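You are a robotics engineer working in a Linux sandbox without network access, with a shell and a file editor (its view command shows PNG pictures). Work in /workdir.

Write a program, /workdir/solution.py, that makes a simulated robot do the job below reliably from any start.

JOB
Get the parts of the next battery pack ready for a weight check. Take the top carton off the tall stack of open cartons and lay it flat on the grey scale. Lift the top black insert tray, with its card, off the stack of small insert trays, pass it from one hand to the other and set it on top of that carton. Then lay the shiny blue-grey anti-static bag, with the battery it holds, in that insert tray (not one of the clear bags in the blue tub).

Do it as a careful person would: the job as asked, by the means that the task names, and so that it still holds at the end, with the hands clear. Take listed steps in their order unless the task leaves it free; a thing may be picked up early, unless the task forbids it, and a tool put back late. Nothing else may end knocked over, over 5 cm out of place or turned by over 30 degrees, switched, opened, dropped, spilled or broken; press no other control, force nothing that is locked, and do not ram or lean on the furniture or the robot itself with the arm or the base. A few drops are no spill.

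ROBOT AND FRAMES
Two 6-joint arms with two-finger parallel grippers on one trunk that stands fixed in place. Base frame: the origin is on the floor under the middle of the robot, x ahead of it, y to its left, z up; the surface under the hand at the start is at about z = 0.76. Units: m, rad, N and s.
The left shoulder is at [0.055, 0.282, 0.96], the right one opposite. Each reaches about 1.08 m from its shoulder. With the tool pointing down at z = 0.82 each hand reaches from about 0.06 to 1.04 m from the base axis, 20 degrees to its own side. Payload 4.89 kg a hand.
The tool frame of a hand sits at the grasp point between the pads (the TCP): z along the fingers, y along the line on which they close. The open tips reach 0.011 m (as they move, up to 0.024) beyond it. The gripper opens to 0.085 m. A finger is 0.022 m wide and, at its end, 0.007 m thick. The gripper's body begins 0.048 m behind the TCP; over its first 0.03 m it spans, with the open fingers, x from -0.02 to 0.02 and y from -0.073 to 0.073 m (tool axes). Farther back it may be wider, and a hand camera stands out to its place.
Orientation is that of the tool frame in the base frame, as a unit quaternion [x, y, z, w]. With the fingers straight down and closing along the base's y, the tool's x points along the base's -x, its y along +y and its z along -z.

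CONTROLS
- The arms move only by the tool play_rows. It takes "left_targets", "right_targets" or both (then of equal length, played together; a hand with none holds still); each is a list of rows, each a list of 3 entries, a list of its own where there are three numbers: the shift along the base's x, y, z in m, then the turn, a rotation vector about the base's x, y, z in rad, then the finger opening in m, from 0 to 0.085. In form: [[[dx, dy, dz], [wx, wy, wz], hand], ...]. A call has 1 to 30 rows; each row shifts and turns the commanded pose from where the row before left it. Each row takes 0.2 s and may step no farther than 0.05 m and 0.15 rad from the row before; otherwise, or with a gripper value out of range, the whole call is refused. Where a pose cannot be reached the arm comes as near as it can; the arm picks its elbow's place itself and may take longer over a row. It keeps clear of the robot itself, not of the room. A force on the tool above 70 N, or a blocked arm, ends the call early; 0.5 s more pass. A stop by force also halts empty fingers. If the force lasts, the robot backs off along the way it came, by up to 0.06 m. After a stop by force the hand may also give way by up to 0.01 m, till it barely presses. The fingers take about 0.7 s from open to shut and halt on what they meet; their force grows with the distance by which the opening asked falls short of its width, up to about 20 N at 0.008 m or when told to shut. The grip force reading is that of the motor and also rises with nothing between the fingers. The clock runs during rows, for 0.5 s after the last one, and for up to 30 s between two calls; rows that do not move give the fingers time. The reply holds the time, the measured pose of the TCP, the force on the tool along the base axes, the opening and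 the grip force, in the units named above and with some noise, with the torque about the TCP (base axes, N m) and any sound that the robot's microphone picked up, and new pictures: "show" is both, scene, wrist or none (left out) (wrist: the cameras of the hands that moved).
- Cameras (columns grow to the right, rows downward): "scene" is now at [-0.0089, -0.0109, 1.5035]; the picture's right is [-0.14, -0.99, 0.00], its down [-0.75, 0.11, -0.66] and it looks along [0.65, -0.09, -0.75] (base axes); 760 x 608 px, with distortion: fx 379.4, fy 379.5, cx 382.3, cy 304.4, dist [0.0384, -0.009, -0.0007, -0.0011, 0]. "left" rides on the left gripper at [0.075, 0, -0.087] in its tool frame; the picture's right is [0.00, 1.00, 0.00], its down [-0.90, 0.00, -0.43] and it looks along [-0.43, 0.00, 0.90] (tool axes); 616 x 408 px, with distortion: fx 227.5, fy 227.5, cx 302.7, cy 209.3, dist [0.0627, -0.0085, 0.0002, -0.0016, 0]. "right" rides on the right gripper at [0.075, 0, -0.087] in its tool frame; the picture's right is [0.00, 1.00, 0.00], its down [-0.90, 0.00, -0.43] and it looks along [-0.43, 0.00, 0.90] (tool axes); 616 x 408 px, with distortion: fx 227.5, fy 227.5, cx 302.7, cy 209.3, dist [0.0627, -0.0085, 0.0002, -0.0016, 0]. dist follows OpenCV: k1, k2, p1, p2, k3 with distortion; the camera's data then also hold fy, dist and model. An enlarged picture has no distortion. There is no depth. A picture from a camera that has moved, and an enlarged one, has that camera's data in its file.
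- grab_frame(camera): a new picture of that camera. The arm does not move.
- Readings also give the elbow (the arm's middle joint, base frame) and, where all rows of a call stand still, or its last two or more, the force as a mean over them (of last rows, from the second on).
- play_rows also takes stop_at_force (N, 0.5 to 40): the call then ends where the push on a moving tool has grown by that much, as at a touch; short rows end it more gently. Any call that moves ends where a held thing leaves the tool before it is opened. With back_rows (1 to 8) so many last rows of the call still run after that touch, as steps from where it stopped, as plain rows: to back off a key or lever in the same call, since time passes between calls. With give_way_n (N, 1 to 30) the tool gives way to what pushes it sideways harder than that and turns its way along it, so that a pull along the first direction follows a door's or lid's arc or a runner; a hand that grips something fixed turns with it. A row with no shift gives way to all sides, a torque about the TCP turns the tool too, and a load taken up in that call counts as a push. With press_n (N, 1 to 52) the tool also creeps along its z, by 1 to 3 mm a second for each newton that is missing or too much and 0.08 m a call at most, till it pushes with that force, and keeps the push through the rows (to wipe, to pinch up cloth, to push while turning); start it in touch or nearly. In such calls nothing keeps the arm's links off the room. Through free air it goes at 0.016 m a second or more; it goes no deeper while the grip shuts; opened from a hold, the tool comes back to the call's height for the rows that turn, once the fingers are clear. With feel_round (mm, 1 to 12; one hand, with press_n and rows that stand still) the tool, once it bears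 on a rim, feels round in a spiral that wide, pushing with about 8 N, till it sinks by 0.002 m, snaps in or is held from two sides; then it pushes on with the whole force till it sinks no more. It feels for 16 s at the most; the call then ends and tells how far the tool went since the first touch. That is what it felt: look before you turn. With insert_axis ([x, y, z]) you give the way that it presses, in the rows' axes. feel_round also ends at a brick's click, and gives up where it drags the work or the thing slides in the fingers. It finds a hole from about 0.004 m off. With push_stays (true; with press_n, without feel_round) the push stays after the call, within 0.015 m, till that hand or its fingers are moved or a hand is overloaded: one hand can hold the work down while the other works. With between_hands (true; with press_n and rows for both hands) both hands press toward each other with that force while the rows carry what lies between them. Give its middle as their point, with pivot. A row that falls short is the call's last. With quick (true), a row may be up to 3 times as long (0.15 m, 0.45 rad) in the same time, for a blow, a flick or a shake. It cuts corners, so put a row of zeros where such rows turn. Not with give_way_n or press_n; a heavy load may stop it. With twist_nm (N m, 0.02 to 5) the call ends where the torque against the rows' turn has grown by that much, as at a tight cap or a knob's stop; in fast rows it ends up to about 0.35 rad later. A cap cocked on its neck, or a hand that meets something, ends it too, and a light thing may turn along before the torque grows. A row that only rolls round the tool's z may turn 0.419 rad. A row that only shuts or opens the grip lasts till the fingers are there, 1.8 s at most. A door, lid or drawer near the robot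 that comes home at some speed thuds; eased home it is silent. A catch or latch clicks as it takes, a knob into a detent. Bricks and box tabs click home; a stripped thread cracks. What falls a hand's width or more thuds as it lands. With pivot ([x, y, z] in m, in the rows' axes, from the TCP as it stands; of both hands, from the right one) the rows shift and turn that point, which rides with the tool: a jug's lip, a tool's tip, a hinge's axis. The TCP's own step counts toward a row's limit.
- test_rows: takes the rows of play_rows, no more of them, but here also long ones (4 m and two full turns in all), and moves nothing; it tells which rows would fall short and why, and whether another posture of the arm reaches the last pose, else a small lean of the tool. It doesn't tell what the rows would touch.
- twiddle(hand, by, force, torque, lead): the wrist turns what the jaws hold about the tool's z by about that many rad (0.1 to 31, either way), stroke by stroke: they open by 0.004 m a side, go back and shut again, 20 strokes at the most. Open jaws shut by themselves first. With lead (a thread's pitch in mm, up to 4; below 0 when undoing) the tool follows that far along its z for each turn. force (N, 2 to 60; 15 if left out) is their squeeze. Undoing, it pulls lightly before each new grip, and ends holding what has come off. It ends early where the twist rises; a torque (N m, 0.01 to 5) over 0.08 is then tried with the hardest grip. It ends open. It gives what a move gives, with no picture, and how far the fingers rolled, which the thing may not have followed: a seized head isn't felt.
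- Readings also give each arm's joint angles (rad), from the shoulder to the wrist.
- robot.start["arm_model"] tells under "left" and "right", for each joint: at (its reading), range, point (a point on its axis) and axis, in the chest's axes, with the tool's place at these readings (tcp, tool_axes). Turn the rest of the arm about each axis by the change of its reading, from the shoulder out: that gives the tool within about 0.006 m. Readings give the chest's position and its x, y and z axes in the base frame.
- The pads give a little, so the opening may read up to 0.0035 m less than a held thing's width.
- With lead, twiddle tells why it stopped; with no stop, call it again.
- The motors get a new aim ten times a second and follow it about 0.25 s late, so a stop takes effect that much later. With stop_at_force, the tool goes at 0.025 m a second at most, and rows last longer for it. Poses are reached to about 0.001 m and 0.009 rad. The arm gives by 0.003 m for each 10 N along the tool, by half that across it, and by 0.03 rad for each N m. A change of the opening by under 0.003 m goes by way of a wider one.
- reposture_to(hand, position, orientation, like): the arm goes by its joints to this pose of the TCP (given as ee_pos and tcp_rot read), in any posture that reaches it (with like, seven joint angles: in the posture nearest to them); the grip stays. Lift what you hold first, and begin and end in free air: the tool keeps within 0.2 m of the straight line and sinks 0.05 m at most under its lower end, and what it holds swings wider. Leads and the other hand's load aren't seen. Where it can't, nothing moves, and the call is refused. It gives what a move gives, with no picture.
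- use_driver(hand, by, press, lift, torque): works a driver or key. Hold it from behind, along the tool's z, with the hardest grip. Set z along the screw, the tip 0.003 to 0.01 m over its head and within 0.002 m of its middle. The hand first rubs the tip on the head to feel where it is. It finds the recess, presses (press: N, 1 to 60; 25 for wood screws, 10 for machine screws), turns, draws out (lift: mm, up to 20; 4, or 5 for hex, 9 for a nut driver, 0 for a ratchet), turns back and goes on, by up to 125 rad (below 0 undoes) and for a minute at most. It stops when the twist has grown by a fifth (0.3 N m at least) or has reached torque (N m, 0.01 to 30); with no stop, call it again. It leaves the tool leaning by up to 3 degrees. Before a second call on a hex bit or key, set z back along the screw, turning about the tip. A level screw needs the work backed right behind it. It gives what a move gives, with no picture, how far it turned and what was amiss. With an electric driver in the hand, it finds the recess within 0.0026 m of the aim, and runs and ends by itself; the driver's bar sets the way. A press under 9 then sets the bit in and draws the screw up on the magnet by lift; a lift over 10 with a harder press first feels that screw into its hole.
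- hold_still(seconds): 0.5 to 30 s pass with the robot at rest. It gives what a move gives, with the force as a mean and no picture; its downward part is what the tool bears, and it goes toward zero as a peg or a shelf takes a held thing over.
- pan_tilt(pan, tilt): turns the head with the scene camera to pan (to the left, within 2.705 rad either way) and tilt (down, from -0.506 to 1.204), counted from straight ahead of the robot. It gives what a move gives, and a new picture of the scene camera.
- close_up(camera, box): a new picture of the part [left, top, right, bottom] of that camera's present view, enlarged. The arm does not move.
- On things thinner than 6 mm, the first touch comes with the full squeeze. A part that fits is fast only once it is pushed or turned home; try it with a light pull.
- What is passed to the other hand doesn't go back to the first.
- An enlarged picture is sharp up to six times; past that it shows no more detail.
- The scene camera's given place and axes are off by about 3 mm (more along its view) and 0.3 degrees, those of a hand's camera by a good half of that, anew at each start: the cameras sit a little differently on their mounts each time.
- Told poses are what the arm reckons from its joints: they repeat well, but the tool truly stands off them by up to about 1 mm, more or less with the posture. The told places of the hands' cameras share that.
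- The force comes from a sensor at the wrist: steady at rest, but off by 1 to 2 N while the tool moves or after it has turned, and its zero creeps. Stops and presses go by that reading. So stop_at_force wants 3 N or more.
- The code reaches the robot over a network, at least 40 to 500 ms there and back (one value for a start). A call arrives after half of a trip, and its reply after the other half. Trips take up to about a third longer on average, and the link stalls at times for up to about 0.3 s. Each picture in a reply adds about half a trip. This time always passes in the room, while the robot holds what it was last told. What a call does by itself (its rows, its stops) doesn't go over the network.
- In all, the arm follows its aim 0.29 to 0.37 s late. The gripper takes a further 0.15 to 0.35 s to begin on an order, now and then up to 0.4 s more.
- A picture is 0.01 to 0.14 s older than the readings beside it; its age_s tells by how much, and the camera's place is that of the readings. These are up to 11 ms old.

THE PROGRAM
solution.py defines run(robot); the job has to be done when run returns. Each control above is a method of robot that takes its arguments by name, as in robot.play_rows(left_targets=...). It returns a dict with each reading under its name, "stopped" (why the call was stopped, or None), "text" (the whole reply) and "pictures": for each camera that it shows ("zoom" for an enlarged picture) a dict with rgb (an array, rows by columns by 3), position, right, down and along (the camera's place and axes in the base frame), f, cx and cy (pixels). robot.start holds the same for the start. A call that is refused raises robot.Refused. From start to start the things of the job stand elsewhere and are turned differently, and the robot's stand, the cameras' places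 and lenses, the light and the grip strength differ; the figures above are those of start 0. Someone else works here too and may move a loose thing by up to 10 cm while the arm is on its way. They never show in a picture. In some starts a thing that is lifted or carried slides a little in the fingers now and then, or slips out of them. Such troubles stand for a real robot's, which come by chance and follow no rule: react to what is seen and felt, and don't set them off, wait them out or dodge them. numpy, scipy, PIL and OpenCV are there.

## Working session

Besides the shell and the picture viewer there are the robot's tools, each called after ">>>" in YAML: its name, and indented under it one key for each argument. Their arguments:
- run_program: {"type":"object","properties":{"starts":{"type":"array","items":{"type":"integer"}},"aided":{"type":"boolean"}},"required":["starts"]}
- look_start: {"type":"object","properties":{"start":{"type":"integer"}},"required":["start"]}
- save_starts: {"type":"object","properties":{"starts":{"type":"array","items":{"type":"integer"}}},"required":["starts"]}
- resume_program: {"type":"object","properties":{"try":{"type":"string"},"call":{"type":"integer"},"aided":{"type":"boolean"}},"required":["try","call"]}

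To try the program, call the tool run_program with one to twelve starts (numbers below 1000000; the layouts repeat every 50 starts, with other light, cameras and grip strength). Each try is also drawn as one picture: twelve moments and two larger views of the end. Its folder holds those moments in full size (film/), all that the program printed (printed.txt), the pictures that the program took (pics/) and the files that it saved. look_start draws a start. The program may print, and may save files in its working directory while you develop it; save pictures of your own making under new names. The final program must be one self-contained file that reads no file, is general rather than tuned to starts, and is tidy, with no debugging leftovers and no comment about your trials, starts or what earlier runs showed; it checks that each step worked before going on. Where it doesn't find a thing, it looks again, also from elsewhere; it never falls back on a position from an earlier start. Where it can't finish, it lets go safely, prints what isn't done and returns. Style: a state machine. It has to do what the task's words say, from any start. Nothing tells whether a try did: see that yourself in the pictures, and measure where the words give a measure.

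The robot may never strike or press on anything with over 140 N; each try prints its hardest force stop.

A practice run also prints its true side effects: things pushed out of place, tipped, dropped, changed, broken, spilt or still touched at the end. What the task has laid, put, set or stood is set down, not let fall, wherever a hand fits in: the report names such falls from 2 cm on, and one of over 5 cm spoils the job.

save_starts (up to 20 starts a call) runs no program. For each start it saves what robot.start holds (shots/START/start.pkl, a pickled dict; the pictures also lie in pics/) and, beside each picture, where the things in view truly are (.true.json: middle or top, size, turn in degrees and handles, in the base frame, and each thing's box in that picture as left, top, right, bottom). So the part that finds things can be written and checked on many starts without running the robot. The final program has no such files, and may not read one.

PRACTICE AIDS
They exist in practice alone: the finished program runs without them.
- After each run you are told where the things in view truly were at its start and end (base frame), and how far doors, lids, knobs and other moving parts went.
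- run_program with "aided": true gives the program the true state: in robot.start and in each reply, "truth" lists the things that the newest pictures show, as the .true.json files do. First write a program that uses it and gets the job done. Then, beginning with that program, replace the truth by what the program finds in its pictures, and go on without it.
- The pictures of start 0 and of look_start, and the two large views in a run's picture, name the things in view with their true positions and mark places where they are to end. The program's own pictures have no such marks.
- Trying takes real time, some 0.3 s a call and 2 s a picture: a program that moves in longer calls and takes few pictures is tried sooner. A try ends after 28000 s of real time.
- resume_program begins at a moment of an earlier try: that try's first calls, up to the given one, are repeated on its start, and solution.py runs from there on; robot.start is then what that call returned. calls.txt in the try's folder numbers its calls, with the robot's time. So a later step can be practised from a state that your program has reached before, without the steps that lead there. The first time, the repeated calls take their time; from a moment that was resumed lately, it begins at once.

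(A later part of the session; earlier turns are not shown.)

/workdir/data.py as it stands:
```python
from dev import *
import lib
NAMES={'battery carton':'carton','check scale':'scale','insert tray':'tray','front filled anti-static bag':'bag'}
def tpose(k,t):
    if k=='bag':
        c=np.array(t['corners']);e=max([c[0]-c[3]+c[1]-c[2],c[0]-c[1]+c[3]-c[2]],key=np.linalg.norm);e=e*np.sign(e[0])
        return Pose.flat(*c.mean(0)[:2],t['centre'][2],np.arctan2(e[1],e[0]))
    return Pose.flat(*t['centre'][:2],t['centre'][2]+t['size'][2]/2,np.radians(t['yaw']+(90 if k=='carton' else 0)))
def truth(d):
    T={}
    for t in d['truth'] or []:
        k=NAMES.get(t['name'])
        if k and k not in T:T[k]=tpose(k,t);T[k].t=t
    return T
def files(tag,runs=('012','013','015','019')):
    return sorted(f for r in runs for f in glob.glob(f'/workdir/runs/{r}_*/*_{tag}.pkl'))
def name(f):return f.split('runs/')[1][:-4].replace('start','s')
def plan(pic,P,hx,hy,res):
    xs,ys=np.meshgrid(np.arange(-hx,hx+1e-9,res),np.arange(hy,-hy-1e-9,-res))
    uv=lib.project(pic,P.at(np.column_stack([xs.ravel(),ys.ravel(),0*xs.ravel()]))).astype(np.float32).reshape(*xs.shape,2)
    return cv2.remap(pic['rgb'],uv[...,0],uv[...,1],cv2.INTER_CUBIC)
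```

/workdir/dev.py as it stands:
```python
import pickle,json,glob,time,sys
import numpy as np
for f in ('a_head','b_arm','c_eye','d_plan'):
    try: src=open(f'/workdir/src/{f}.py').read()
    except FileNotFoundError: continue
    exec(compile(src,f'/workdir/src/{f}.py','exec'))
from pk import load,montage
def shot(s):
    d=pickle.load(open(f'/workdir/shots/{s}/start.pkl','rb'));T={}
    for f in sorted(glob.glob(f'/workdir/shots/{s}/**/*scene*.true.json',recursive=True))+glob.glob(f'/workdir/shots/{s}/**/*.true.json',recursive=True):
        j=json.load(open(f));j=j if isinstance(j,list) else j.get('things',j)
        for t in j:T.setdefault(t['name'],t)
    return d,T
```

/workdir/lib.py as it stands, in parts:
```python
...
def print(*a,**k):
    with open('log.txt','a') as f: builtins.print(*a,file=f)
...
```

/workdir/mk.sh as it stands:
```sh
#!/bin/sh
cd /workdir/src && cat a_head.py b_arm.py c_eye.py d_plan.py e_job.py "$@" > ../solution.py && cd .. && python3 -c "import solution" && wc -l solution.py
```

```bash
cd /workdir && sed -n 420,530p src/e_job.py; cat src/spy.py; cat u6.py; cat w.py ed.py
```

```text
        flap = self.carton * Pose([(CARTON[0] + FLAP[0]) / 2, 0, 0])
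        trays = self.other_trays + ([] if "tray" in self.to_do else [self.tray])
        return [(self.scale, SCALE), (self.carton, CARTON), (flap, FLAP)] + [(tray, TRAY) for tray in trays]

    def floor_at(self, point):
        """The height of what a fingertip meets at the point."""
        return floor_under(point, [(pose.shifted(-TRAY_DEPTH * UP) if size is TRAY else pose, size)
                                   for pose, size in self.things()])

    def bring(self, hand, pose, **way):
        """Takes an open hand to the pose, with the other one out of its way unless it holds something."""
        for other in self.free_hands():
            if other != hand:
                self.body.park(other)
        self.body.travel(hand, pose, opening=WIDE, **way)

    def holding(self):
        least, most = GRIP_WIDTHS[self.to_do[0]]
        return least < self.body.width(self.load.hand) < most

    def held(self):
        return self.body.measured(self.load.hand) * self.load.grip.inverse()

    def seize(self, hand, grip):
        """Shuts the fingers and makes sure by their width that they hold the thing whose turn it is."""
        least, most = GRIP_WIDTHS[self.to_do[0]]
        if not least < self.body.grip(hand, 0.0) < most:
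            raise Setback("the %s hand got no proper hold of the %s" % (hand, self.to_do[0]))
        self.load = Load(hand, grip, self.body.pose[hand])

    def check_load(self):
        if not self.holding():
            raise Setback("the %s has slipped out of the fingers" % self.to_do[0])

    def plan_carton(self, stack, grips, before=()):
        """The best plan that the arm can follow after the carton's poses before, and the pose by which it goes there."""
        body, arm = self.body, self.body.arm["left"]
        for plan in carton_plans(arm, self.scale, stack, grips):
            start = [body.pose["left"]] + [pose * plan.grip for pose in before]
            for via in (sloped_like(plan.hover, start[-1]), sloped_like(start[-1], plan.hover)):
                way = start + [via, plan.hover, plan.landing, plan.sunk, plan.back, plan.back.shifted(0.10 * UP)]
                if arm.follows(way, -1) and body.can_go("left", *way[1:]):
                    return plan, via
        raise Setback("the left hand has no way to lay the carton on the scale")

    def meeting_way(self):
        return meeting_way(self.body.arm.values(), self.tray_stack or self.tray, self.carton, self.things())

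    def pinch_rim(self, hand, trays, goals):
        """Pinches the tray's rim, at another spot after each miss."""
        body = self.body
        pinches = rim_pinches(body.arm[hand], trays, goals, self.things())
        if not pinches:
            raise Setback("the %s hand has no way to pinch the tray" % hand)
        pose, grip = pinches[self.misses % len(pinches)]
        self.misses += 1
        body.travel(hand, pose * Pose([0, 0, -0.035]), opening=RIM_OPENING, clear=pose.p[2] + 0.06)
        body.move(hand, pose * Pose([0, 0, -0.015]), step=0.01)
        if body.feel(hand, pose):
            if np.linalg.norm(body.pose[hand].p - pose.p) > 0.003:
                raise Setback("a finger has met something beside the rim")
            body.move(hand, body.pose[hand] * Pose([0, 0, -0.001]))
        self.seize(hand, grip)
        self.misses = 0

    def level_tray(self, goal):
        """Brings the held tray to the level goal, making up for any slide in the fingers."""
        for _ in range(3):
            tilt = self.sight_held_tray().tilt
            self.body.move(self.load.hand, goal * self.load.grip, step=0.01)
            if tilt < 0.05:
                return

    def carry(self, size, *goals):
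        """Takes the held thing through the goals, low over whatever lies on the way."""
        way = [pose * self.load.grip for pose in low_way([self.held().levelled(), *goals], size, self.things())]
        self.body.move(self.load.hand, way[0], step=0.01)
        self.body.sweep(self.load.hand, way[1:])
        self.check_load()

    def choose_seat(self, seats):
        """The first of the held thing's seats that its hand gets to."""
        hand = self.load.hand
        for seat in seats:
            way = [(seat * self.load.grip).at_height(self.body.pose[hand].p[2]), seat * self.load.grip]
            if self.body.arm[hand].follows([self.body.pose[hand]] + way) and self.body.can_go(hand, *way):
                return seat
        raise Setback("the %s hand can't bring the %s to its place" % (hand, self.to_do[0]))

    def put_back(self):
        """Sets a held thing down where it was taken."""
        if self.load:
            body, hand, taken = self.body, self.load.hand, self.load.taken
            height = max(body.pose[hand].p[2], taken.p[2] + 0.02, BENCH + 0.12)
            body.move(hand, body.pose[hand].at_height(height), taken.at_height(height), taken.shifted(0.01 * UP), step=0.02)
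            body.feel(hand, taken)
            self.load = None
            body.let_go(hand)

    def reaches_tray(self, hand, mouth):
        return mouth_grip(self.body.arm[hand], mouth, self.tray) is not None


def run(robot):
    Job(robot).run()


# ---- development harness (never part of the final program)
import pickle, builtins, traceback
def log(*a):
    with open('log.txt','a') as f: builtins.print(*a,file=f)
def fmt(p):return 'None' if p is None else '(%.4f %.4f %.4f y%.1f t%.1f)'%(*p.p,np.degrees(p.yaw),np.degrees(p.tilt))
class Spy:
    def __init__(s,r):
        s.r=r;s.start=r.start;s.Refused=r.Refused;s.n=0;s.T={};s.note(r.start);s.tag='';s.k=0;s.job=None
    def note(s,rep):
        new={}
        for t in rep.get('truth') or []:
            k={'battery carton':'carton','check scale':'scale','insert tray':'tray','front filled anti-static bag':'bag'}.get(t['name'])
            if k and k not in new:new[k]=t
        for k,t in new.items():
            d=lambda t:(t['centre'],t.get('yaw'),t.get('tilt'))
            if k not in s.T or d(s.T[k])!=d(t):log('      TRUE',k,*d(t))
            s.T[k]=t
    def __getattr__(s,name):
        def call(**kw):
            s.n+=1;rep=getattr(s.r,name)(**kw)
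            if name in('play_rows','reposture_to'):
                h=kw.get('hand') or ('left' if 'left_targets' in kw else 'right')
                log(s.n,rep['clock'],h[0]+'*'*(name!='play_rows'),rep[h+'_ee_pos'],'F',rep[h+'_wrist_force'],'w',rep[h+'_grip_width'],'STOP '+rep['stopped'][:90] if rep['stopped'] else '')
            if name=='test_rows' and 'every row' not in rep['text']:log('   test',rep['text'][:150])
            s.note(rep)
            for c,p in (rep.get('pictures') or {}).items():
                q=dict(p);q['png']=cv2.imencode('.png',q.pop('rgb'))[1]
                s.k+=1;j=s.job;log('   pic',s.k,c)
                pickle.dump(dict(pic=q,truth=rep.get('truth'),rep={k:v for k,v in j.body.reading.items() if k not in('pictures','truth','text')},cam=kw.get('camera',c),mounts=j.eyes.mounts,
                    known={k:(v.p,v.R) for k,v in dict(vars(j),held=j.load and j.held()).items() if isinstance(v,Pose)}),open('%02d_%s_%s.pkl'%(s.k,s.tag,c),'wb'))
            return rep
        return call
def run(robot):
    r=Spy(robot);depth=[0]
    names={id(v):k[:-6] for k,v in globals().items() if isinstance(v,Looks)}
    _fit,_find,_trays=Looks.fit,Looks.find,find_trays
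    def fit(self,*a,**k):
        s,p=_fit(self,*a,**k);p.score=s
        if not depth[0]:log('      fit',names[id(self)],'%.2f'%s,fmt(p) if self is not FINGER_LOOKS else (a[1].local(p.p)*1000).round(1))
        return s,p
    def nested(f,label):
        def g(*a,**k):
            depth[0]+=1
            try:res=f(*a,**k)
            finally:depth[0]-=1
            if not depth[0]:log('      find',label or names[id(a[0])],*['%.2f %s'%(p.score,fmt(p)) for p in res[:3]])
            return res
        return g
    Looks.fit=fit;Looks.find=nested(_find,None);globals()['find_trays']=nested(_trays,'TRAYS')
    _mouth=Job.see_mouth
    def see_mouth(self,*a,**k):
        m=_mouth(self,*a,**k);log('      mouth',fmt(m));return m
    Job.see_mouth=see_mouth
    def state(n):
        f=getattr(Job,n)
        def g(self):
            r.tag=n;log('==',n,'call',r.n)
            try:return f(self)
            except Exception as e:log('SETBACK',type(e).__name__,str(e)[:150]);raise
        g.__name__=n;setattr(Job,n,g)
    for n in 'find_scale find_carton take_carton lay_carton check_carton find_tray take_tray pass_tray set_tray check_tray find_bag take_bag lay_bag check_bag recover finish'.split():state(n)
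    r.job=Job(r)
    if 'mischief' in globals():mischief(r,r.job)
    try:r.job.run()
    except Exception:log(traceback.format_exc());print('CRASH',traceback.format_exc()[-400:])
from w import *
from multiprocessing import Pool
A=arms()['left']
def one(a):
    x,y,yaw,bx,by=a
    c=Pose.flat(.76+bx,.302+by,.964,0);sc=Pose.flat(x,y,.778,yaw)
    before,away=c.R@BEFORE_THE_CORNER,c.R@OFF_THE_STACK
    now=(c*carton_grip(SKEWS[0])).shifted(before+.07*UP)
    grips=[g for g in map(carton_grip,SKEWS) if A.solve((c*g).turned(-.12*UP),-1)]
    for plan in carton_plans(A,sc,c,grips):
        w=A.solve(plan.landing,-1)[1]
        if w[:,0].min()<.10 or np.linalg.norm((w-A.base)[:,:2],axis=1).min()<.19 or np.linalg.norm(w[:,:2]-[.1,-.28],axis=1).min()<.22:continue
        start=[now]+[p*plan.grip for p in(c.shifted(before),c,c.shifted(away))]
        for k,via in enumerate((sloped_like(plan.hover,start[-1]),sloped_like(start[-1],plan.hover))):
            up=plan.back.shifted(.1*UP)
            if A.follows(start+[via,plan.hover,plan.landing,plan.sunk,plan.back,up],-1):
                return '.s'[k] if A.follows([up,A.in_front],-1) else 'f'
    return 'X'
if __name__=='__main__':
    R=np.random.default_rng(0)
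    with Pool(2) as P:
        for y in(.08,.04,0,-.05,-.15,-.3,-.45):
            print('%5.2f'%y,' | '.join(''.join(P.map(one,[(x,y,R.uniform(-3.2,3.2),bx,by if y<.03 else 0) for bx,by in((0,0),(0,-.1),(0,-.05),(.05,0),(.05,-.05),(.05,0))])) for x in(.30,.33,.36,.39,.45,.6)),flush=True)
from u1 import *
def rec(f):
    """view and known poses of a picture saved by the harness"""
    d=load(f);h=d['cam'];r=d['rep'];K={k:Pose(*v) for k,v in d['known'].items()}
    if h in HANDS and not f.endswith('zoom.pkl'):
        H=Pose(r[h+'_ee_pos'],Rotation.from_quat(r[h+'_tcp_rot']).as_matrix());w=r[h+'_grip_width'];m=d['mounts'][h]
        if w>WIDE-.001:
            F=H*FINGER_SIDES;s,p=FINGER_LOOKS.fit([View(d['pic'])],F,(.002,.002,.003,0,0,0),.002)
            if s>m[0]:m=s,(F.p-p.p)@H.R
        v=View(d['pic'],w);v.camera=v.camera.shifted(H.R@m[1]);K['hand']=H
    else:v=View(d['pic'])
    return d,v,K
def G(p):return sorted(glob.glob('/workdir/runs/'+p))
def arms():
    d,T=shot(0);return {h:Arm(h,d['arm_model'][h],np.array(d['chest position'])) for h in HANDS}
def sub(f,a,b):
    f='/workdir/src/'+f+'.py';s=open(f).read();assert s.count(a)==1,(f,a,s.count(a));open(f,'w').write(s.replace(a,b))
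def cut(f,a,b,new):
    f='/workdir/src/'+f+'.py';s=open(f).read();assert s.count(a)==1,(f,a,s.count(a));i=s.index(a);j=s.index(b,i+1) if b else len(s);open(f,'w').write(s[:i]+new+s[j:])
```

```bash
cd /workdir && cat src/c_eye.py; ls; ls shots | tr '\n' ' '
```

```text
# -------------------------------------------------------------------- vision

LIGHT, PLAIN, ORANGE, BLUE = range(4)   # the cues of a picture; plain is whatever isn't the bench's green
SHARPEST = 0.0012                       # the least blur with which edges are judged (m)
CARD_HEIGHTS = BENCH + np.array([0.01, 0.04, 0.07])

# The gripper's skyline in its own camera, as (aside, below) the picture's middle in focal lengths.
SHUT_FINGERS = ((-0.04, 0.62), (-0.03, 0.06), (0.12, 0.06), (0.17, 0.26), (0.42, 0.26), (1.35, 0.80))
OPEN_FINGERS = ((0.32, 0.62), (0.33, 0.10), (0.49, 0.10), (0.70, 0.38), (1.00, 0.43), (1.35, 0.67))


def best_first(scored):
    return sorted(scored, key=lambda pair: -pair[0])


class View:
    """A picture as cues, with the camera that took it. A hand's camera needs the fingers' opening."""

    def __init__(self, picture, opening=None):
        self.camera = Pose(picture["position"], np.column_stack([picture[k] for k in ("right", "down", "along")]))
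        self.focal = (picture["f"], picture.get("fy") or picture["f"])
        self.centre = (picture["cx"], picture["cy"])
        self.dist = np.zeros(5) if picture.get("dist") is None else picture["dist"]
        r, g, b = np.asarray(picture["rgb"], np.float32).transpose(2, 0, 1)
        level = np.sqrt(np.maximum(r, np.maximum(g, b)) + 10)
        self.cues = np.dstack([np.sqrt((r + g + b) / 3),
                               2.5 - np.clip((g - np.maximum(r, b)) / level, 0, 2.5),
                               np.maximum(np.minimum(r - b, 3 * (r - g) + 4 * np.maximum(r - 235, 0)) / level / 3, 0),
                               np.maximum((b - (r + g) / 2) / level / 1.5, 0)])
        self.hidden = np.zeros(r.shape, bool)
        if opening is not None:
            aside = np.abs(np.arange(r.shape[1]) - self.centre[0]) / self.focal[0]
            below = (np.arange(r.shape[0]) - self.centre[1]) / self.focal[1]
            skyline = np.add(SHUT_FINGERS, opening / WIDE * np.subtract(OPEN_FINGERS, SHUT_FINGERS))
            self.hidden = below[:, None] > np.interp(aside, *skyline.T)
        self.blurred = {}

    def pixels(self, seen):
        """Columns and rows of points given in the camera's frame."""
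        depth = np.maximum(seen[..., 2], 1e-3)
        x, y = np.clip(seen[..., 0] / depth, -1.7, 1.7), np.clip(seen[..., 1] / depth, -1.4, 1.4)
        k1, k2, p1, p2, k3 = map(float, self.dist)
        r = x * x + y * y
        gain = 1 + r * (k1 + r * (k2 + r * k3)) + 2 * (p1 * y + p2 * x)
        return self.centre[0] + self.focal[0] * (x * gain + p2 * r), self.centre[1] + self.focal[1] * (y * gain + p1 * r)

    def grain(self, point):
        """The size of a pixel at the point."""
        return float(np.linalg.norm(point - self.camera.p)) / self.focal[0]

    def sample(self, seen, blur):
        """The blurred cues at a table of points in the camera's frame; NaN where they are out of sight."""
        blur = round(2 ** (round(2 * np.log2(blur)) / 2), 2)
        if blur not in self.blurred:
            self.blurred[blur] = cv2.GaussianBlur(self.cues, (0, 0), blur)
            self.blurred[blur][self.hidden] = np.nan
        u, v = self.pixels(seen.astype(np.float32))
        return cv2.remap(self.blurred[blur], np.float32(u), np.float32(v), cv2.INTER_LINEAR, borderValue=(np.nan,) * 4)


def outline(x0, x1, y0, y1, z, cue, weight=1.0, radius=0.0, shows=(0, 1), sides="xXyY", spacing=0.007):
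    """Probes along a rectangle's sides, across which the cue rises inward (outward for a negative weight).

    Each is a row of place, inward direction, the direction toward which the edge shows, cue and weight.
    That direction is given by its inward and upward parts.
    """
    rows = []
    for name, start, end, inward in (("x", (x0, y0), (x0, y1), (1, 0)), ("X", (x1, y0), (x1, y1), (-1, 0)),
                                     ("y", (x0, y0), (x1, y0), (0, 1)), ("Y", (x0, y1), (x1, y1), (0, -1))):
        span = np.subtract(end, start)
        length = np.linalg.norm(span)
        count = max(3, round((length - 2 * radius) / spacing))
        for s in radius + (np.arange(count) + 0.5) / count * (length - 2 * radius) if name in sides else ():
            rows.append([*start + s / length * span, z, *inward, 0, *np.multiply(shows[0], inward), shows[1], cue, weight])
    return rows


def spot(x, y, radius, cue, weight, count=8):
    """Probes round a small disc."""
    return [[*(x, y, 0) - radius * heading(a), *heading(a), *UP, cue, weight]
            for a in np.arange(count) * 2 * np.pi / count]


class Looks:
    """What a thing looks like: probes across its edges, and a mark on it where one cue is strong."""

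    def __init__(self, probes, mark=(0, 0, 0), cue=LIGHT, least=0.0, period=2 * np.pi, good=0.4):
        self.probes = np.array(probes, np.float32)
        self.mark, self.cue, self.least = np.array(mark, float), cue, least
        self.period = period
        self.good = good

    def scores(self, views, places, axes, reach, every=1, alike=False):
        """For each pose, how well the views show the edges, from -1 to 1; reach is the blur in metres.

        Poses that are alike are all judged by the same edges.
        """
        probes = self.probes[::every]
        at, inward, normal, cue, weight = probes[:, :3], probes[:, 3:6], probes[:, 6:9], probes[:, 9], probes[:, 10]
        count = len(probes)
        total, weights = np.zeros(len(places)), np.zeros(len(places))
        for view in views:
            grain = view.grain(places.mean(axis=0))
            step = max(reach, grain)
            origin = view.camera.local(places).astype(np.float32)[:, None]
            into_camera = (axes.transpose(0, 2, 1) @ view.camera.R).astype(np.float32)
            cues = view.sample(np.vstack([at + step * inward, at - step * inward]) @ into_camera + origin,
                               0.6 * step / grain)
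            rise = (cues[:, :count] - cues[:, count:])[:, np.arange(count), cue.astype(int)]
            eye = -(origin @ into_camera.transpose(0, 2, 1))[:, 0]
            facing = eye @ normal.T > (at * normal).sum(axis=1)
            shown = facing & ~np.isnan(rise)
            if alike:
                facing, shown = facing.mean(axis=0) > 0.5, shown.mean(axis=0) > 0.7
            total += (shown * np.nan_to_num(rise / (1 + np.abs(rise)))) @ weight
            weights += np.maximum(shown @ np.abs(weight), 0.7 * facing @ np.abs(weight))
        return total / np.maximum(weights, 1e-6)

    def fit(self, views, guess, spread, reach=0.005, frame=None):
        """The best pose near the guess, as (score, pose).

        The spread says how freely it shifts along and turns about a frame's axes. If no frame is
        given, they are its own, but that the third shift is along the line of sight.
        """
        ways = frame.R.T if frame else np.array([guess.R[:, 0], guess.R[:, 1], unit(guess.p - views[0].camera.p)])
        frame = frame or guess
        inner = frame.inverse() * guess

        def moved(moves):
            axes = frame.R @ turn(moves[:, 3:])
            return frame.p + moves[:, :3] @ ways + axes @ inner.p, axes @ inner.R

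        random = np.random.default_rng(0)
        mean, shape = np.zeros(6), np.eye(6)
        for blur in np.maximum(reach * 0.85 ** np.arange(20), SHARPEST):
            trials = mean + random.standard_normal((120, 6)) @ np.linalg.cholesky(shape).T
            costs = 0.001 * (trials ** 2).sum(axis=1) - self.scores(views, *moved(trials * spread), blur, alike=True)
            best = trials[np.argsort(costs)[:14]] - mean
            mean, shape = mean + best.mean(axis=0), 0.35 * shape + 0.65 * best.T @ best / len(best)
        place, axes = moved(mean[None] * spread)
        return float(self.scores(views, place, axes, SHARPEST)[0]), Pose(place[0], axes[0])

    def pick(self, views, places, axes, reach, count, apart):
        """The best few of many poses, no two of them alike."""
        scores = np.concatenate([self.scores(views, places[i:i + 4000], axes[i:i + 4000], reach, every=2)
                                 for i in range(0, len(places), 4000)])
        rays = places - views[0].camera.p
        ranges = np.linalg.norm(rays, axis=1, keepdims=True)
        phase = np.arctan2(axes[:, 1, 0], axes[:, 0, 0]) * 2 * np.pi / self.period
        marks = np.column_stack([rays / ranges * ranges.mean(), 0.05 * np.cos(phase), 0.05 * np.sin(phase)])
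        picked = []
        while len(picked) < count and scores.max() > 0:
            best = scores.argmax()
            picked.append(Pose(places[best], axes[best]))
            scores[np.linalg.norm(marks - marks[best], axis=1) < apart] = 0
        return picked

    def find(self, views, area, heights, count=4, tilt=0.0):
        """The poses in the area (middle, radius) at which such a thing shows well, the best first."""
        middle, radius = area
        steps = np.arange(-radius, radius, 0.01)
        grid = np.stack(np.meshgrid(middle[0] + steps, middle[1] + steps, heights), axis=-1).reshape(len(steps), -1, 3)
        strong = views[0].sample(views[0].camera.local(grid), 1.0)[..., self.cue] > self.least
        marks = grid[strong & (np.linalg.norm(grid[..., :2] - middle[:2], axis=-1) < radius)]
        if not len(marks):
            return []
        turns = turn(np.outer(np.arange(0, self.period - 0.01, np.pi / 12), UP))
        places = (marks[:, None] - turns @ self.mark).reshape(-1, 3)
        eye, depth = views[0].camera.p, np.ptp(heights) / len(heights)
        fits = []
        for guess in self.pick(views, places, np.tile(turns, (len(marks), 1, 1)), 0.008, count, 0.05):
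            for farther in {-2 * depth, 0.0, 2 * depth}:
                start = guess.shifted(farther * unit(guess.at(self.mark) - eye))
                fits.append(self.fit(views, start, (0.006, 0.006, depth, tilt, tilt, 0.08)))
        found, rays = [], []
        for score, pose in best_first(fits):
            ray = pose.at(self.mark) - eye
            if score > self.good and all(np.linalg.norm(np.cross(ray, other)) > 0.02 for other in rays):
                found.append(pose)
                rays.append(unit(ray))
        return found


CARTON_LOOKS = Looks(
    outline(-0.099, -0.085, -0.0545, 0.0545, 0, ORANGE, sides="xX")
    + outline(-0.099, -0.085, -0.0545, 0.0545, 0, ORANGE, 2.0, sides="yY")
    + outline(0.072, 0.0925, -0.048, 0.0, 0, LIGHT, 1.5, spacing=0.005)
    + outline(0.083, 0.092, 0.009, 0.048, 0, ORANGE, 0.5, sides="xX"),
    mark=(-0.092, 0, 0), cue=ORANGE, least=1.2, good=0.38)

SCALE_LOOKS = Looks(
    outline(-0.08, 0.08, -0.085, 0.085, 0, LIGHT, radius=0.014)
    + outline(-0.08, 0.08, -0.085, 0.085, 0, PLAIN, radius=0.014, shows=(1, 0))
    + outline(-0.08, 0.08, -0.085, 0.085, -0.012, PLAIN, radius=0.014, shows=(-1, 0))
    + spot(*TARE_BUTTON[:2], 0.009, LIGHT, -2.0),
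    least=8.0, good=0.27)

CARD_LOOKS = Looks(outline(-0.036, 0.036, -0.032, 0.032, 0, LIGHT, spacing=0.005), least=10.0, period=np.pi, good=0.55)

TRAY_LOOKS = Looks(
    outline(-0.0848, 0.0848, -0.0435, 0.0435, 0, LIGHT, -1.0, 0.004, (1, 0))
    + outline(-0.0838, 0.0838, -0.042, 0.042, -0.0125, LIGHT, 1.0, 0.004, (1, 0))
    + outline(-0.0893, 0.0933, -0.048, 0.048, 0, LIGHT, 1.0, 0.006, (-1, -0.05))
    + outline(-0.0893, 0.0933, -0.048, 0.048, 0, PLAIN, 0.7, 0.006, (1, -0.14))
    + outline(-0.0915, 0.0955, -0.05, 0.05, -0.013, PLAIN, 0.7, 0.006, (-1, 0.14)),
    cue=PLAIN, least=2.0, good=0.3)

FINGER_SIDES = Pose([0.011, 0, 0], [[0, 0, 1], [1, 0, 0], [0, 1, 0]])   # the fingers' faces toward their camera
FINGER_LOOKS = Looks([
    probe for x0, x1, pad in ((-0.0493, -0.0443, "X"), (0.0443, 0.0493, "x")) for probe in
    outline(x0, x1, -0.0262, 0.0, 0, LIGHT, sides="xXy", spacing=0.003)
    + outline(x0, x1, -0.0262, 0.0093, 0, PLAIN, sides="Y")
    + outline(x0 - 0.0012, x1 + 0.0012, -0.025, 0.009, -0.022, PLAIN, sides=pad)])


def find_trays(views, area, tilt=0.0):
    """The poses of the trays that hold a card, the best first. The card leads to the rim round it."""
    along, across, turned, end = (a.ravel() for a in np.meshgrid(
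        np.arange(-0.051, 0.052, 0.003), np.arange(-0.012, 0.013, 0.003), np.arange(-0.3, 0.31, 0.05), np.arange(4) * np.pi / 2))
    axes = turn(np.outer(turned + end, UP))
    places = np.einsum("nij,nj->ni", axes, np.column_stack([along, across, np.full(along.size, TRAY_DEPTH - 0.003)]))
    found = []
    for card in CARD_LOOKS.find(views, area, CARD_HEIGHTS, 6, tilt):
        guesses = TRAY_LOOKS.pick(views, card.at(places), card.R @ axes, 0.003, 4, 0.008)
        spread = (0.002, 0.002, 5 * views[0].grain(card.p), min(tilt, 0.05), min(tilt, 0.05), 0.03)
        found += best_first(TRAY_LOOKS.fit(views, guess, spread, 0.003) for guess in guesses)[:1]
    return [pose for score, pose in best_first(found) if score > TRAY_LOOKS.good]


def find_bag(view, area, height):
    """The blue patch of a bag's size that is nearest to the area's middle, as (pose, outline), or None."""
    middle, radius = area
    cell = radius / 200
    steps = np.arange(-200, 201) * cell
    grid = np.stack(np.meshgrid(middle[0] + steps, middle[1] + steps, height), axis=-1)[:, :, 0]
    blue = np.uint8(view.sample(view.camera.local(grid), 0.7)[..., BLUE] > 1.4)
    blue = cv2.morphologyEx(blue, cv2.MORPH_CLOSE, np.ones((int(0.004 / cell) * 2 + 1,) * 2, np.uint8))
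    found = []
    for contour in cv2.findContours(blue, cv2.RETR_EXTERNAL, cv2.CHAIN_APPROX_NONE)[0]:
        m = cv2.moments(contour)
        if 0.45 < m["m00"] * cell ** 2 / (BAG[0] * BAG[1]) < 1.4:
            pose = Pose.flat(*grid[0, 0] + np.array([m["m10"], m["m01"], 0]) / m["m00"] * cell,
                             np.arctan2(2 * m["mu11"], m["mu20"] - m["mu02"]) / 2)
            edge = grid[contour[:, 0, 1], contour[:, 0, 0]]
            length, width, _ = np.ptp(pose.local(edge), axis=0)
            if 0.75 < length / BAG[0] < 1.25 and 0.55 < width / BAG[1] < 1.35:
                found.append((pose, edge))
    return min(found, key=lambda bag: np.linalg.norm((bag[0].p - middle)[:2]), default=None)


def mouth_shine(view, bag, edge):
    """How much the bag's end along +x outshines the film behind it, as the cut edge of the mouth does."""
    local = bag.local(edge)
    end = local[(local[:, 0] > 0.03) & (np.abs(local[:, 1]) < 0.022)]
    across = end[:, None] + np.outer(np.arange(-0.007, 0.004, 0.0005), [1, 0, 0])
    light = np.nan_to_num(view.sample(view.camera.local(bag.at(across)), 0.5)[..., LIGHT])
    return float(np.median(light[:, 10:].max(axis=1) - light[:, :6].mean(axis=1)))



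class Eyes:
    """Takes the pictures. A hand's camera is trued on its own fingers whenever they are wide open."""

    def __init__(self, body):
        self.body, self.robot = body, body.robot
        self.mounts = {hand: (0.3, np.zeros(3)) for hand in HANDS}   # the best sighting's score and shift
        self.latest = None

    def head(self, pan=-0.1, tilt=0.85):
        self.latest = "scene", View(self.robot.pan_tilt(pan=pan, tilt=tilt)["pictures"]["scene"])
        return self.latest[1]

    def hand(self, hand):
        self.body.rest()
        pose, width = self.body.measured(hand), self.body.width(hand)
        picture = self.robot.grab_frame(camera=hand)["pictures"][hand]
        if width > WIDE - 0.001:
            fingers = pose * FINGER_SIDES
            score, seen = FINGER_LOOKS.fit([View(picture)], fingers, (0.002, 0.002, 0.003, 0, 0, 0), 0.002)
            if score > self.mounts[hand][0]:
                self.mounts[hand] = score, (fingers.p - seen.p) @ pose.R
        view = View(picture, width)
        view.camera = view.camera.shifted(pose.R @ self.mounts[hand][1])
        self.latest = hand, view
        return view

    def closer(self, point):
        """The part of the latest view round the point, enlarged."""
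        camera, view = self.latest
        half = np.array([0.22, 0.18]) / view.grain(point)
        size = np.array(view.hidden.shape[::-1])
        middle = np.clip(view.pixels(view.camera.local(point)), 0, size)
        box = np.clip([middle - half, middle + half], 0, size).astype(int)
        return View(self.robot.close_up(camera=camera, box=box.ravel().tolist())["pictures"]["zoom"])

    def head_on(self, point):
        self.head()
        return self.closer(point)


__pycache__
bagtab.py
cal.py
data.py
dev.py
e1.py
e2.py
e3.py
e4.py
e5.py
e6.py
e7.py
ed.py
lib.py
mk.sh
mont.py
pics
pk.py
runs
shots
sm.sh
solution.py
src
src_v1
start0
t1.py
t2.py
t3.py
t4.py
t5.py
t6.py
t7.py
tab.py
u1.py
u2.py
u3.py
u4.py
u5.py
u6.py
v
w.py
0 1 10 11 12 13 14 15 16 17 18 19 2 20 21 22 23 24 25 26 27 28 29 3 4 5 6 7 8 9 
```

```bash
cd /workdir && cat u1.py | head -60; python3 - <<'E'
from w import *
for s in range(30):
    d,T=shot(s)
    print(s,{k:(np.round(v.p,3).tolist(),round(np.degrees(v.yaw))) if isinstance(v,Pose) else v for k,v in T.items() if k in('scale','carton')})
E
```

```text
from data import *
import re,os
np.set_printoptions(suppress=True,linewidth=160,precision=3)
_fit=Looks.fit
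def fit(self,*a,**k):
    s,p=_fit(self,*a,**k);p.score=s;return s,p
Looks.fit=fit
def stats(E):
    E=np.array(E);print('   n',len(E),'mean',E.mean(0).round(2),'\n        sd',E.std(0).round(2),'\n       min',E.min(0).round(2),'\n       max',E.max(0).round(2))
def ev(p,t,per=2*np.pi):return [getattr(p,'score',0),*(t.local(p.p)*1000),np.degrees(wrap((p.yaw-t.yaw)*2*np.pi/per)*per/2/np.pi),np.degrees(p.tilt)-(t.t.get('tilt') or 0)]
def show(p):return '%.2f (%.3f %.3f %.3f %d t%d)'%(getattr(p,'score',0),*p.p,np.degrees(p.yaw),np.degrees(p.tilt))
CAM=Pose(HAND_CAMERA,np.column_stack([[0,1,0],[-.9027,0,-.4303],[-.4303,0,.9027]]))
def toolpose(f,v):
    T=v.camera*CAM.inverse();P=np.array([eval(m) for m in re.findall(r' [lr] (\[.*?\]) F',open(os.path.dirname(f)+'/log.txt').read())])
    p=P[np.linalg.norm(P-T.p,axis=1).argmin()];return Pose(p,T.R) if np.linalg.norm(p-T.p)<.004 else T
def mount(f,h):
    g=sorted(glob.glob(os.path.dirname(f)+('/*traylook_right.pkl' if h=='right' else '/*cartonlook_left.pkl')))[0]
    v=View(load(g)['pic']);T=toolpose(g,v);F=T*FINGER_SIDES
    s,p=FINGER_LOOKS.fit([v],F,(.002,.002,.003,0,0,0),.002);return (F.p-p.p)@T.R
def hview(f,d,w):
    v=View(d['pic'],w);T=toolpose(f,v);v.camera=v.camera.shifted(T.R@mount(f,f.split('_')[-1][:-4]));return v,T
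def draw(pic,L,P,half=.12,up=3,gamma=.6,v=None):
    v=v or View(pic);u0,v0=v.pixels(v.camera.local(P.p));a=half/v.grain(P.p);k=330*up/(2*a)
    M=np.array([[k,0,-(u0-a)*k],[0,k,-(v0-.7*a)*k]]);im=cv2.warpAffine(pic['rgb'],M,(330*up,231*up),flags=cv2.INTER_CUBIC)
    im=(255*(im/255)**gamma).astype(np.uint8)
    if L:
      pr=L.probes;e=P.local(v.camera.p);ok=((e-pr[:,:3])*pr[:,6:9]).sum(1)>0
      u,w=v.pixels(v.camera.local(P.at(pr[ok,:3])))
      for x,y,c in zip(u,w,pr[ok,9]):cv2.circle(im,(int(round(k*x+M[0,2])),int(round(k*y+M[1,2]))),1+(up>2),[(255,0,0),(255,255,0),(0,255,255),(255,0,255)][int(c)],-1)
    return im
if __name__=='__main__':
    CARTON_LOOKS.good=SCALE_LOOKS.good=.2;A=(np.array([.55,0,0]),.8)
    for f in files('survey_scene'):
        d=load(f);v=View(d['pic']);t0=time.time()
        print(name(f)[:8],' '.join(map(show,CARTON_LOOKS.find([v],A,BENCH+np.arange(.12,.33,.04),8)[:3])),'|',' '.join('%.2f'%p.score for p in SCALE_LOOKS.find([v],A,[.778],8)),'|',' '.join('%.2f@%.2f,%.3f'%(p.score,p.p[0],p.p[2]) for p in CARD_LOOKS.find([v],A,CARD_HEIGHTS,10)),'%.0fs'%(time.time()-t0))
    for tag in('cartonlook_left','cartonlaid_left'):
        E=[]
        for f in files(tag,('013','015','019')):
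            d=load(f);t=truth(d)['carton'];v=hview(f,d,.085)[0];r=CARTON_LOOKS.find([v],(t.p,.2),t.p[2]+.007+np.array([-.02,0,.02]),6);E.append(ev(r[0],t)+[r[1].score if r[1:] else 0])
        print(tag);stats(E)
    E=[]
    for f in files('scalehover_left',('015','019')):
        d=load(f);t=truth(d)['scale'];v=hview(f,d,.02)[0];r=SCALE_LOOKS.find([v],(t.p+[.03,.02,0],.15),[.778]);E.append(ev(r[0],t,np.pi/2)+[r[1].score if r[1:] else 0])
    stats(E)
0 {}
1 {}
2 {}
3 {}
4 {}
5 {}
6 {}
7 {}
8 {}
9 {}
10 {}
11 {}
12 {}
13 {}
14 {}
15 {}
16 {}
17 {}
18 {}
19 {}
20 {}
21 {}
22 {}
23 {}
24 {}
25 {}
26 {}
27 {}
28 {}
29 {}
```

```bash
cd /workdir && cat data.py; python3 - <<'E'
from w import *
for s in range(30):
    d,T=shot(s)
    o=[]
    for n in('check scale','battery carton','insert tray','front filled anti-static bag'):
        t=T.get(n) if isinstance(T,dict) else None
        o.append(None if t is None else (np.round(t['centre'],3).tolist(),t.get('yaw')))
    print(s,*o)
E
```

```text
from dev import *
import lib
NAMES={'battery carton':'carton','check scale':'scale','insert tray':'tray','front filled anti-static bag':'bag'}
def tpose(k,t):
    if k=='bag':
        c=np.array(t['corners']);e=max([c[0]-c[3]+c[1]-c[2],c[0]-c[1]+c[3]-c[2]],key=np.linalg.norm);e=e*np.sign(e[0])
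        return Pose.flat(*c.mean(0)[:2],t['centre'][2],np.arctan2(e[1],e[0]))
    return Pose.flat(*t['centre'][:2],t['centre'][2]+t['size'][2]/2,np.radians(t['yaw']+(90 if k=='carton' else 0)))
def truth(d):
    T={}
    for t in d['truth'] or []:
        k=NAMES.get(t['name'])
        if k and k not in T:T[k]=tpose(k,t);T[k].t=t
    return T
def files(tag,runs=('012','013','015','019')):
    return sorted(f for r in runs for f in glob.glob(f'/workdir/runs/{r}_*/*_{tag}.pkl'))
def name(f):return f.split('runs/')[1][:-4].replace('start','s')
def plan(pic,P,hx,hy,res):
    xs,ys=np.meshgrid(np.arange(-hx,hx+1e-9,res),np.arange(hy,-hy-1e-9,-res))
    uv=lib.project(pic,P.at(np.column_stack([xs.ravel(),ys.ravel(),0*xs.ravel()]))).astype(np.float32).reshape(*xs.shape,2)
    return cv2.remap(pic['rgb'],uv[...,0],uv[...,1],cv2.INTER_CUBIC)
0 ([0.391, -0.257, 0.769], 29.0) ([0.76, 0.302, 0.954], -90.0) ([0.877, -0.107, 0.807], -94.0) ([0.716, 0.031, 0.764], None)
1 ([0.387, -0.06, 0.769], 171.0) ([0.76, 0.302, 0.954], -90.0) ([0.877, -0.107, 0.807], -94.0) ([0.716, 0.031, 0.764], None)
2 ([0.444, -0.386, 0.769], 46.0) ([0.76, 0.202, 0.954], -90.0) ([0.877, -0.207, 0.807], -94.0) ([0.716, -0.069, 0.764], None)
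3 ([0.42, -0.171, 0.769], 165.0) ([0.76, 0.252, 0.954], -90.0) ([0.877, -0.157, 0.807], -94.0) ([0.716, -0.019, 0.764], None)
4 ([0.426, -0.227, 0.769], -156.0) ([0.76, 0.252, 0.954], -90.0) ([0.877, -0.157, 0.807], -94.0) ([0.716, -0.019, 0.764], None)
5 ([0.522, -0.358, 0.769], -82.0) ([0.76, 0.252, 0.954], -90.0) ([0.877, -0.157, 0.807], -94.0) ([0.716, -0.019, 0.764], None)
6 ([0.46, -0.309, 0.769], -151.0) ([0.76, 0.202, 0.954], -90.0) ([0.877, -0.207, 0.807], -94.0) ([0.716, -0.069, 0.764], None)
7 ([0.463, -0.352, 0.769], -166.0) ([0.76, 0.252, 0.954], -90.0) ([0.877, -0.157, 0.807], -94.0) ([0.716, -0.019, 0.764], None)
8 ([0.393, 0.043, 0.769], -48.0) ([0.76, 0.302, 0.954], -90.0) ([0.877, -0.107, 0.807], -94.0) ([0.716, 0.031, 0.764], None)
9 ([0.445, -0.109, 0.769], 153.0) ([0.76, 0.202, 0.954], -90.0) ([0.877, -0.207, 0.807], -94.0) ([0.716, -0.069, 0.764], None)
10 ([0.372, 0.024, 0.769], 152.0) ([0.81, 0.252, 0.954], -90.0) ([0.927, -0.157, 0.807], -94.0) ([0.766, -0.019, 0.764], None)
11 ([0.399, -0.069, 0.769], -136.0) ([0.76, 0.252, 0.954], -90.0) ([0.877, -0.157, 0.807], -94.0) ([0.716, -0.019, 0.764], None)
12 ([0.328, -0.307, 0.769], -39.0) ([0.76, 0.302, 0.954], -90.0) ([0.877, -0.107, 0.807], -94.0) ([0.716, 0.031, 0.764], None)
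13 ([0.58, -0.235, 0.769], 176.0) ([0.76, 0.302, 0.954], -90.0) ([0.877, -0.107, 0.807], -94.0) ([0.716, 0.031, 0.764], None)
14 ([0.571, -0.236, 0.769], 49.0) ([0.81, 0.252, 0.954], -90.0) ([0.927, -0.157, 0.807], -94.0) ([0.766, -0.019, 0.764], None)
15 ([0.399, -0.086, 0.769], -170.0) ([0.76, 0.252, 0.954], -90.0) ([0.877, -0.157, 0.807], -94.0) ([0.716, -0.019, 0.764], None)
16 ([0.493, -0.317, 0.769], 1.0) ([0.76, 0.252, 0.954], -90.0) ([0.877, -0.157, 0.807], -94.0) ([0.716, -0.019, 0.764], None)
17 ([0.366, -0.178, 0.769], 103.0) ([0.76, 0.252, 0.954], -90.0) ([0.877, -0.157, 0.807], -94.0) ([0.716, -0.019, 0.764], None)
18 ([0.359, -0.425, 0.769], 76.0) ([0.76, 0.252, 0.954], -90.0) ([0.877, -0.157, 0.807], -94.0) ([0.716, -0.019, 0.764], None)
19 ([0.446, -0.144, 0.769], -167.0) ([0.76, 0.252, 0.954], -90.0) ([0.877, -0.157, 0.807], -94.0) ([0.716, -0.019, 0.764], None)
20 ([0.636, -0.35, 0.769], 90.0) ([0.81, 0.302, 0.954], -90.0) ([0.927, -0.107, 0.807], -94.0) ([0.766, 0.031, 0.764], None)
21 ([0.383, -0.404, 0.769], 105.0) ([0.76, 0.202, 0.954], -90.0) ([0.877, -0.207, 0.807], -94.0) ([0.716, -0.069, 0.764], None)
22 ([0.401, -0.025, 0.769], -7.0) ([0.81, 0.302, 0.954], -90.0) ([0.927, -0.107, 0.807], -94.0) ([0.766, 0.031, 0.764], None)
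23 ([0.577, -0.25, 0.769], -167.0) ([0.76, 0.302, 0.954], -90.0) ([0.877, -0.107, 0.807], -94.0) ([0.716, 0.031, 0.764], None)
24 ([0.424, -0.145, 0.769], 60.0) ([0.76, 0.302, 0.954], -90.0) ([0.877, -0.107, 0.807], -94.0) ([0.716, 0.031, 0.764], None)
25 ([0.464, -0.22, 0.769], 139.0) ([0.76, 0.202, 0.954], -90.0) ([0.877, -0.207, 0.807], -94.0) ([0.716, -0.069, 0.764], None)
26 ([0.427, -0.383, 0.769], -38.0) ([0.81, 0.252, 0.954], -90.0) ([0.927, -0.157, 0.807], -94.0) ([0.766, -0.019, 0.764], None)
27 ([0.483, -0.132, 0.769], -15.0) ([0.76, 0.302, 0.954], -90.0) ([0.877, -0.107, 0.807], -94.0) ([0.716, 0.031, 0.764], None)
28 ([0.512, -0.237, 0.769], -21.0) ([0.76, 0.252, 0.954], -90.0) ([0.877, -0.157, 0.807], -94.0) ([0.716, -0.019, 0.764], None)
29 ([0.541, -0.329, 0.769], 5.0) ([0.76, 0.252, 0.954], -90.0) ([0.877, -0.157, 0.807], -94.0) ([0.716, -0.019, 0.764], None)
```

```bash
cd /workdir && ./mk.sh spy.py
```

```text
1424 solution.py
```

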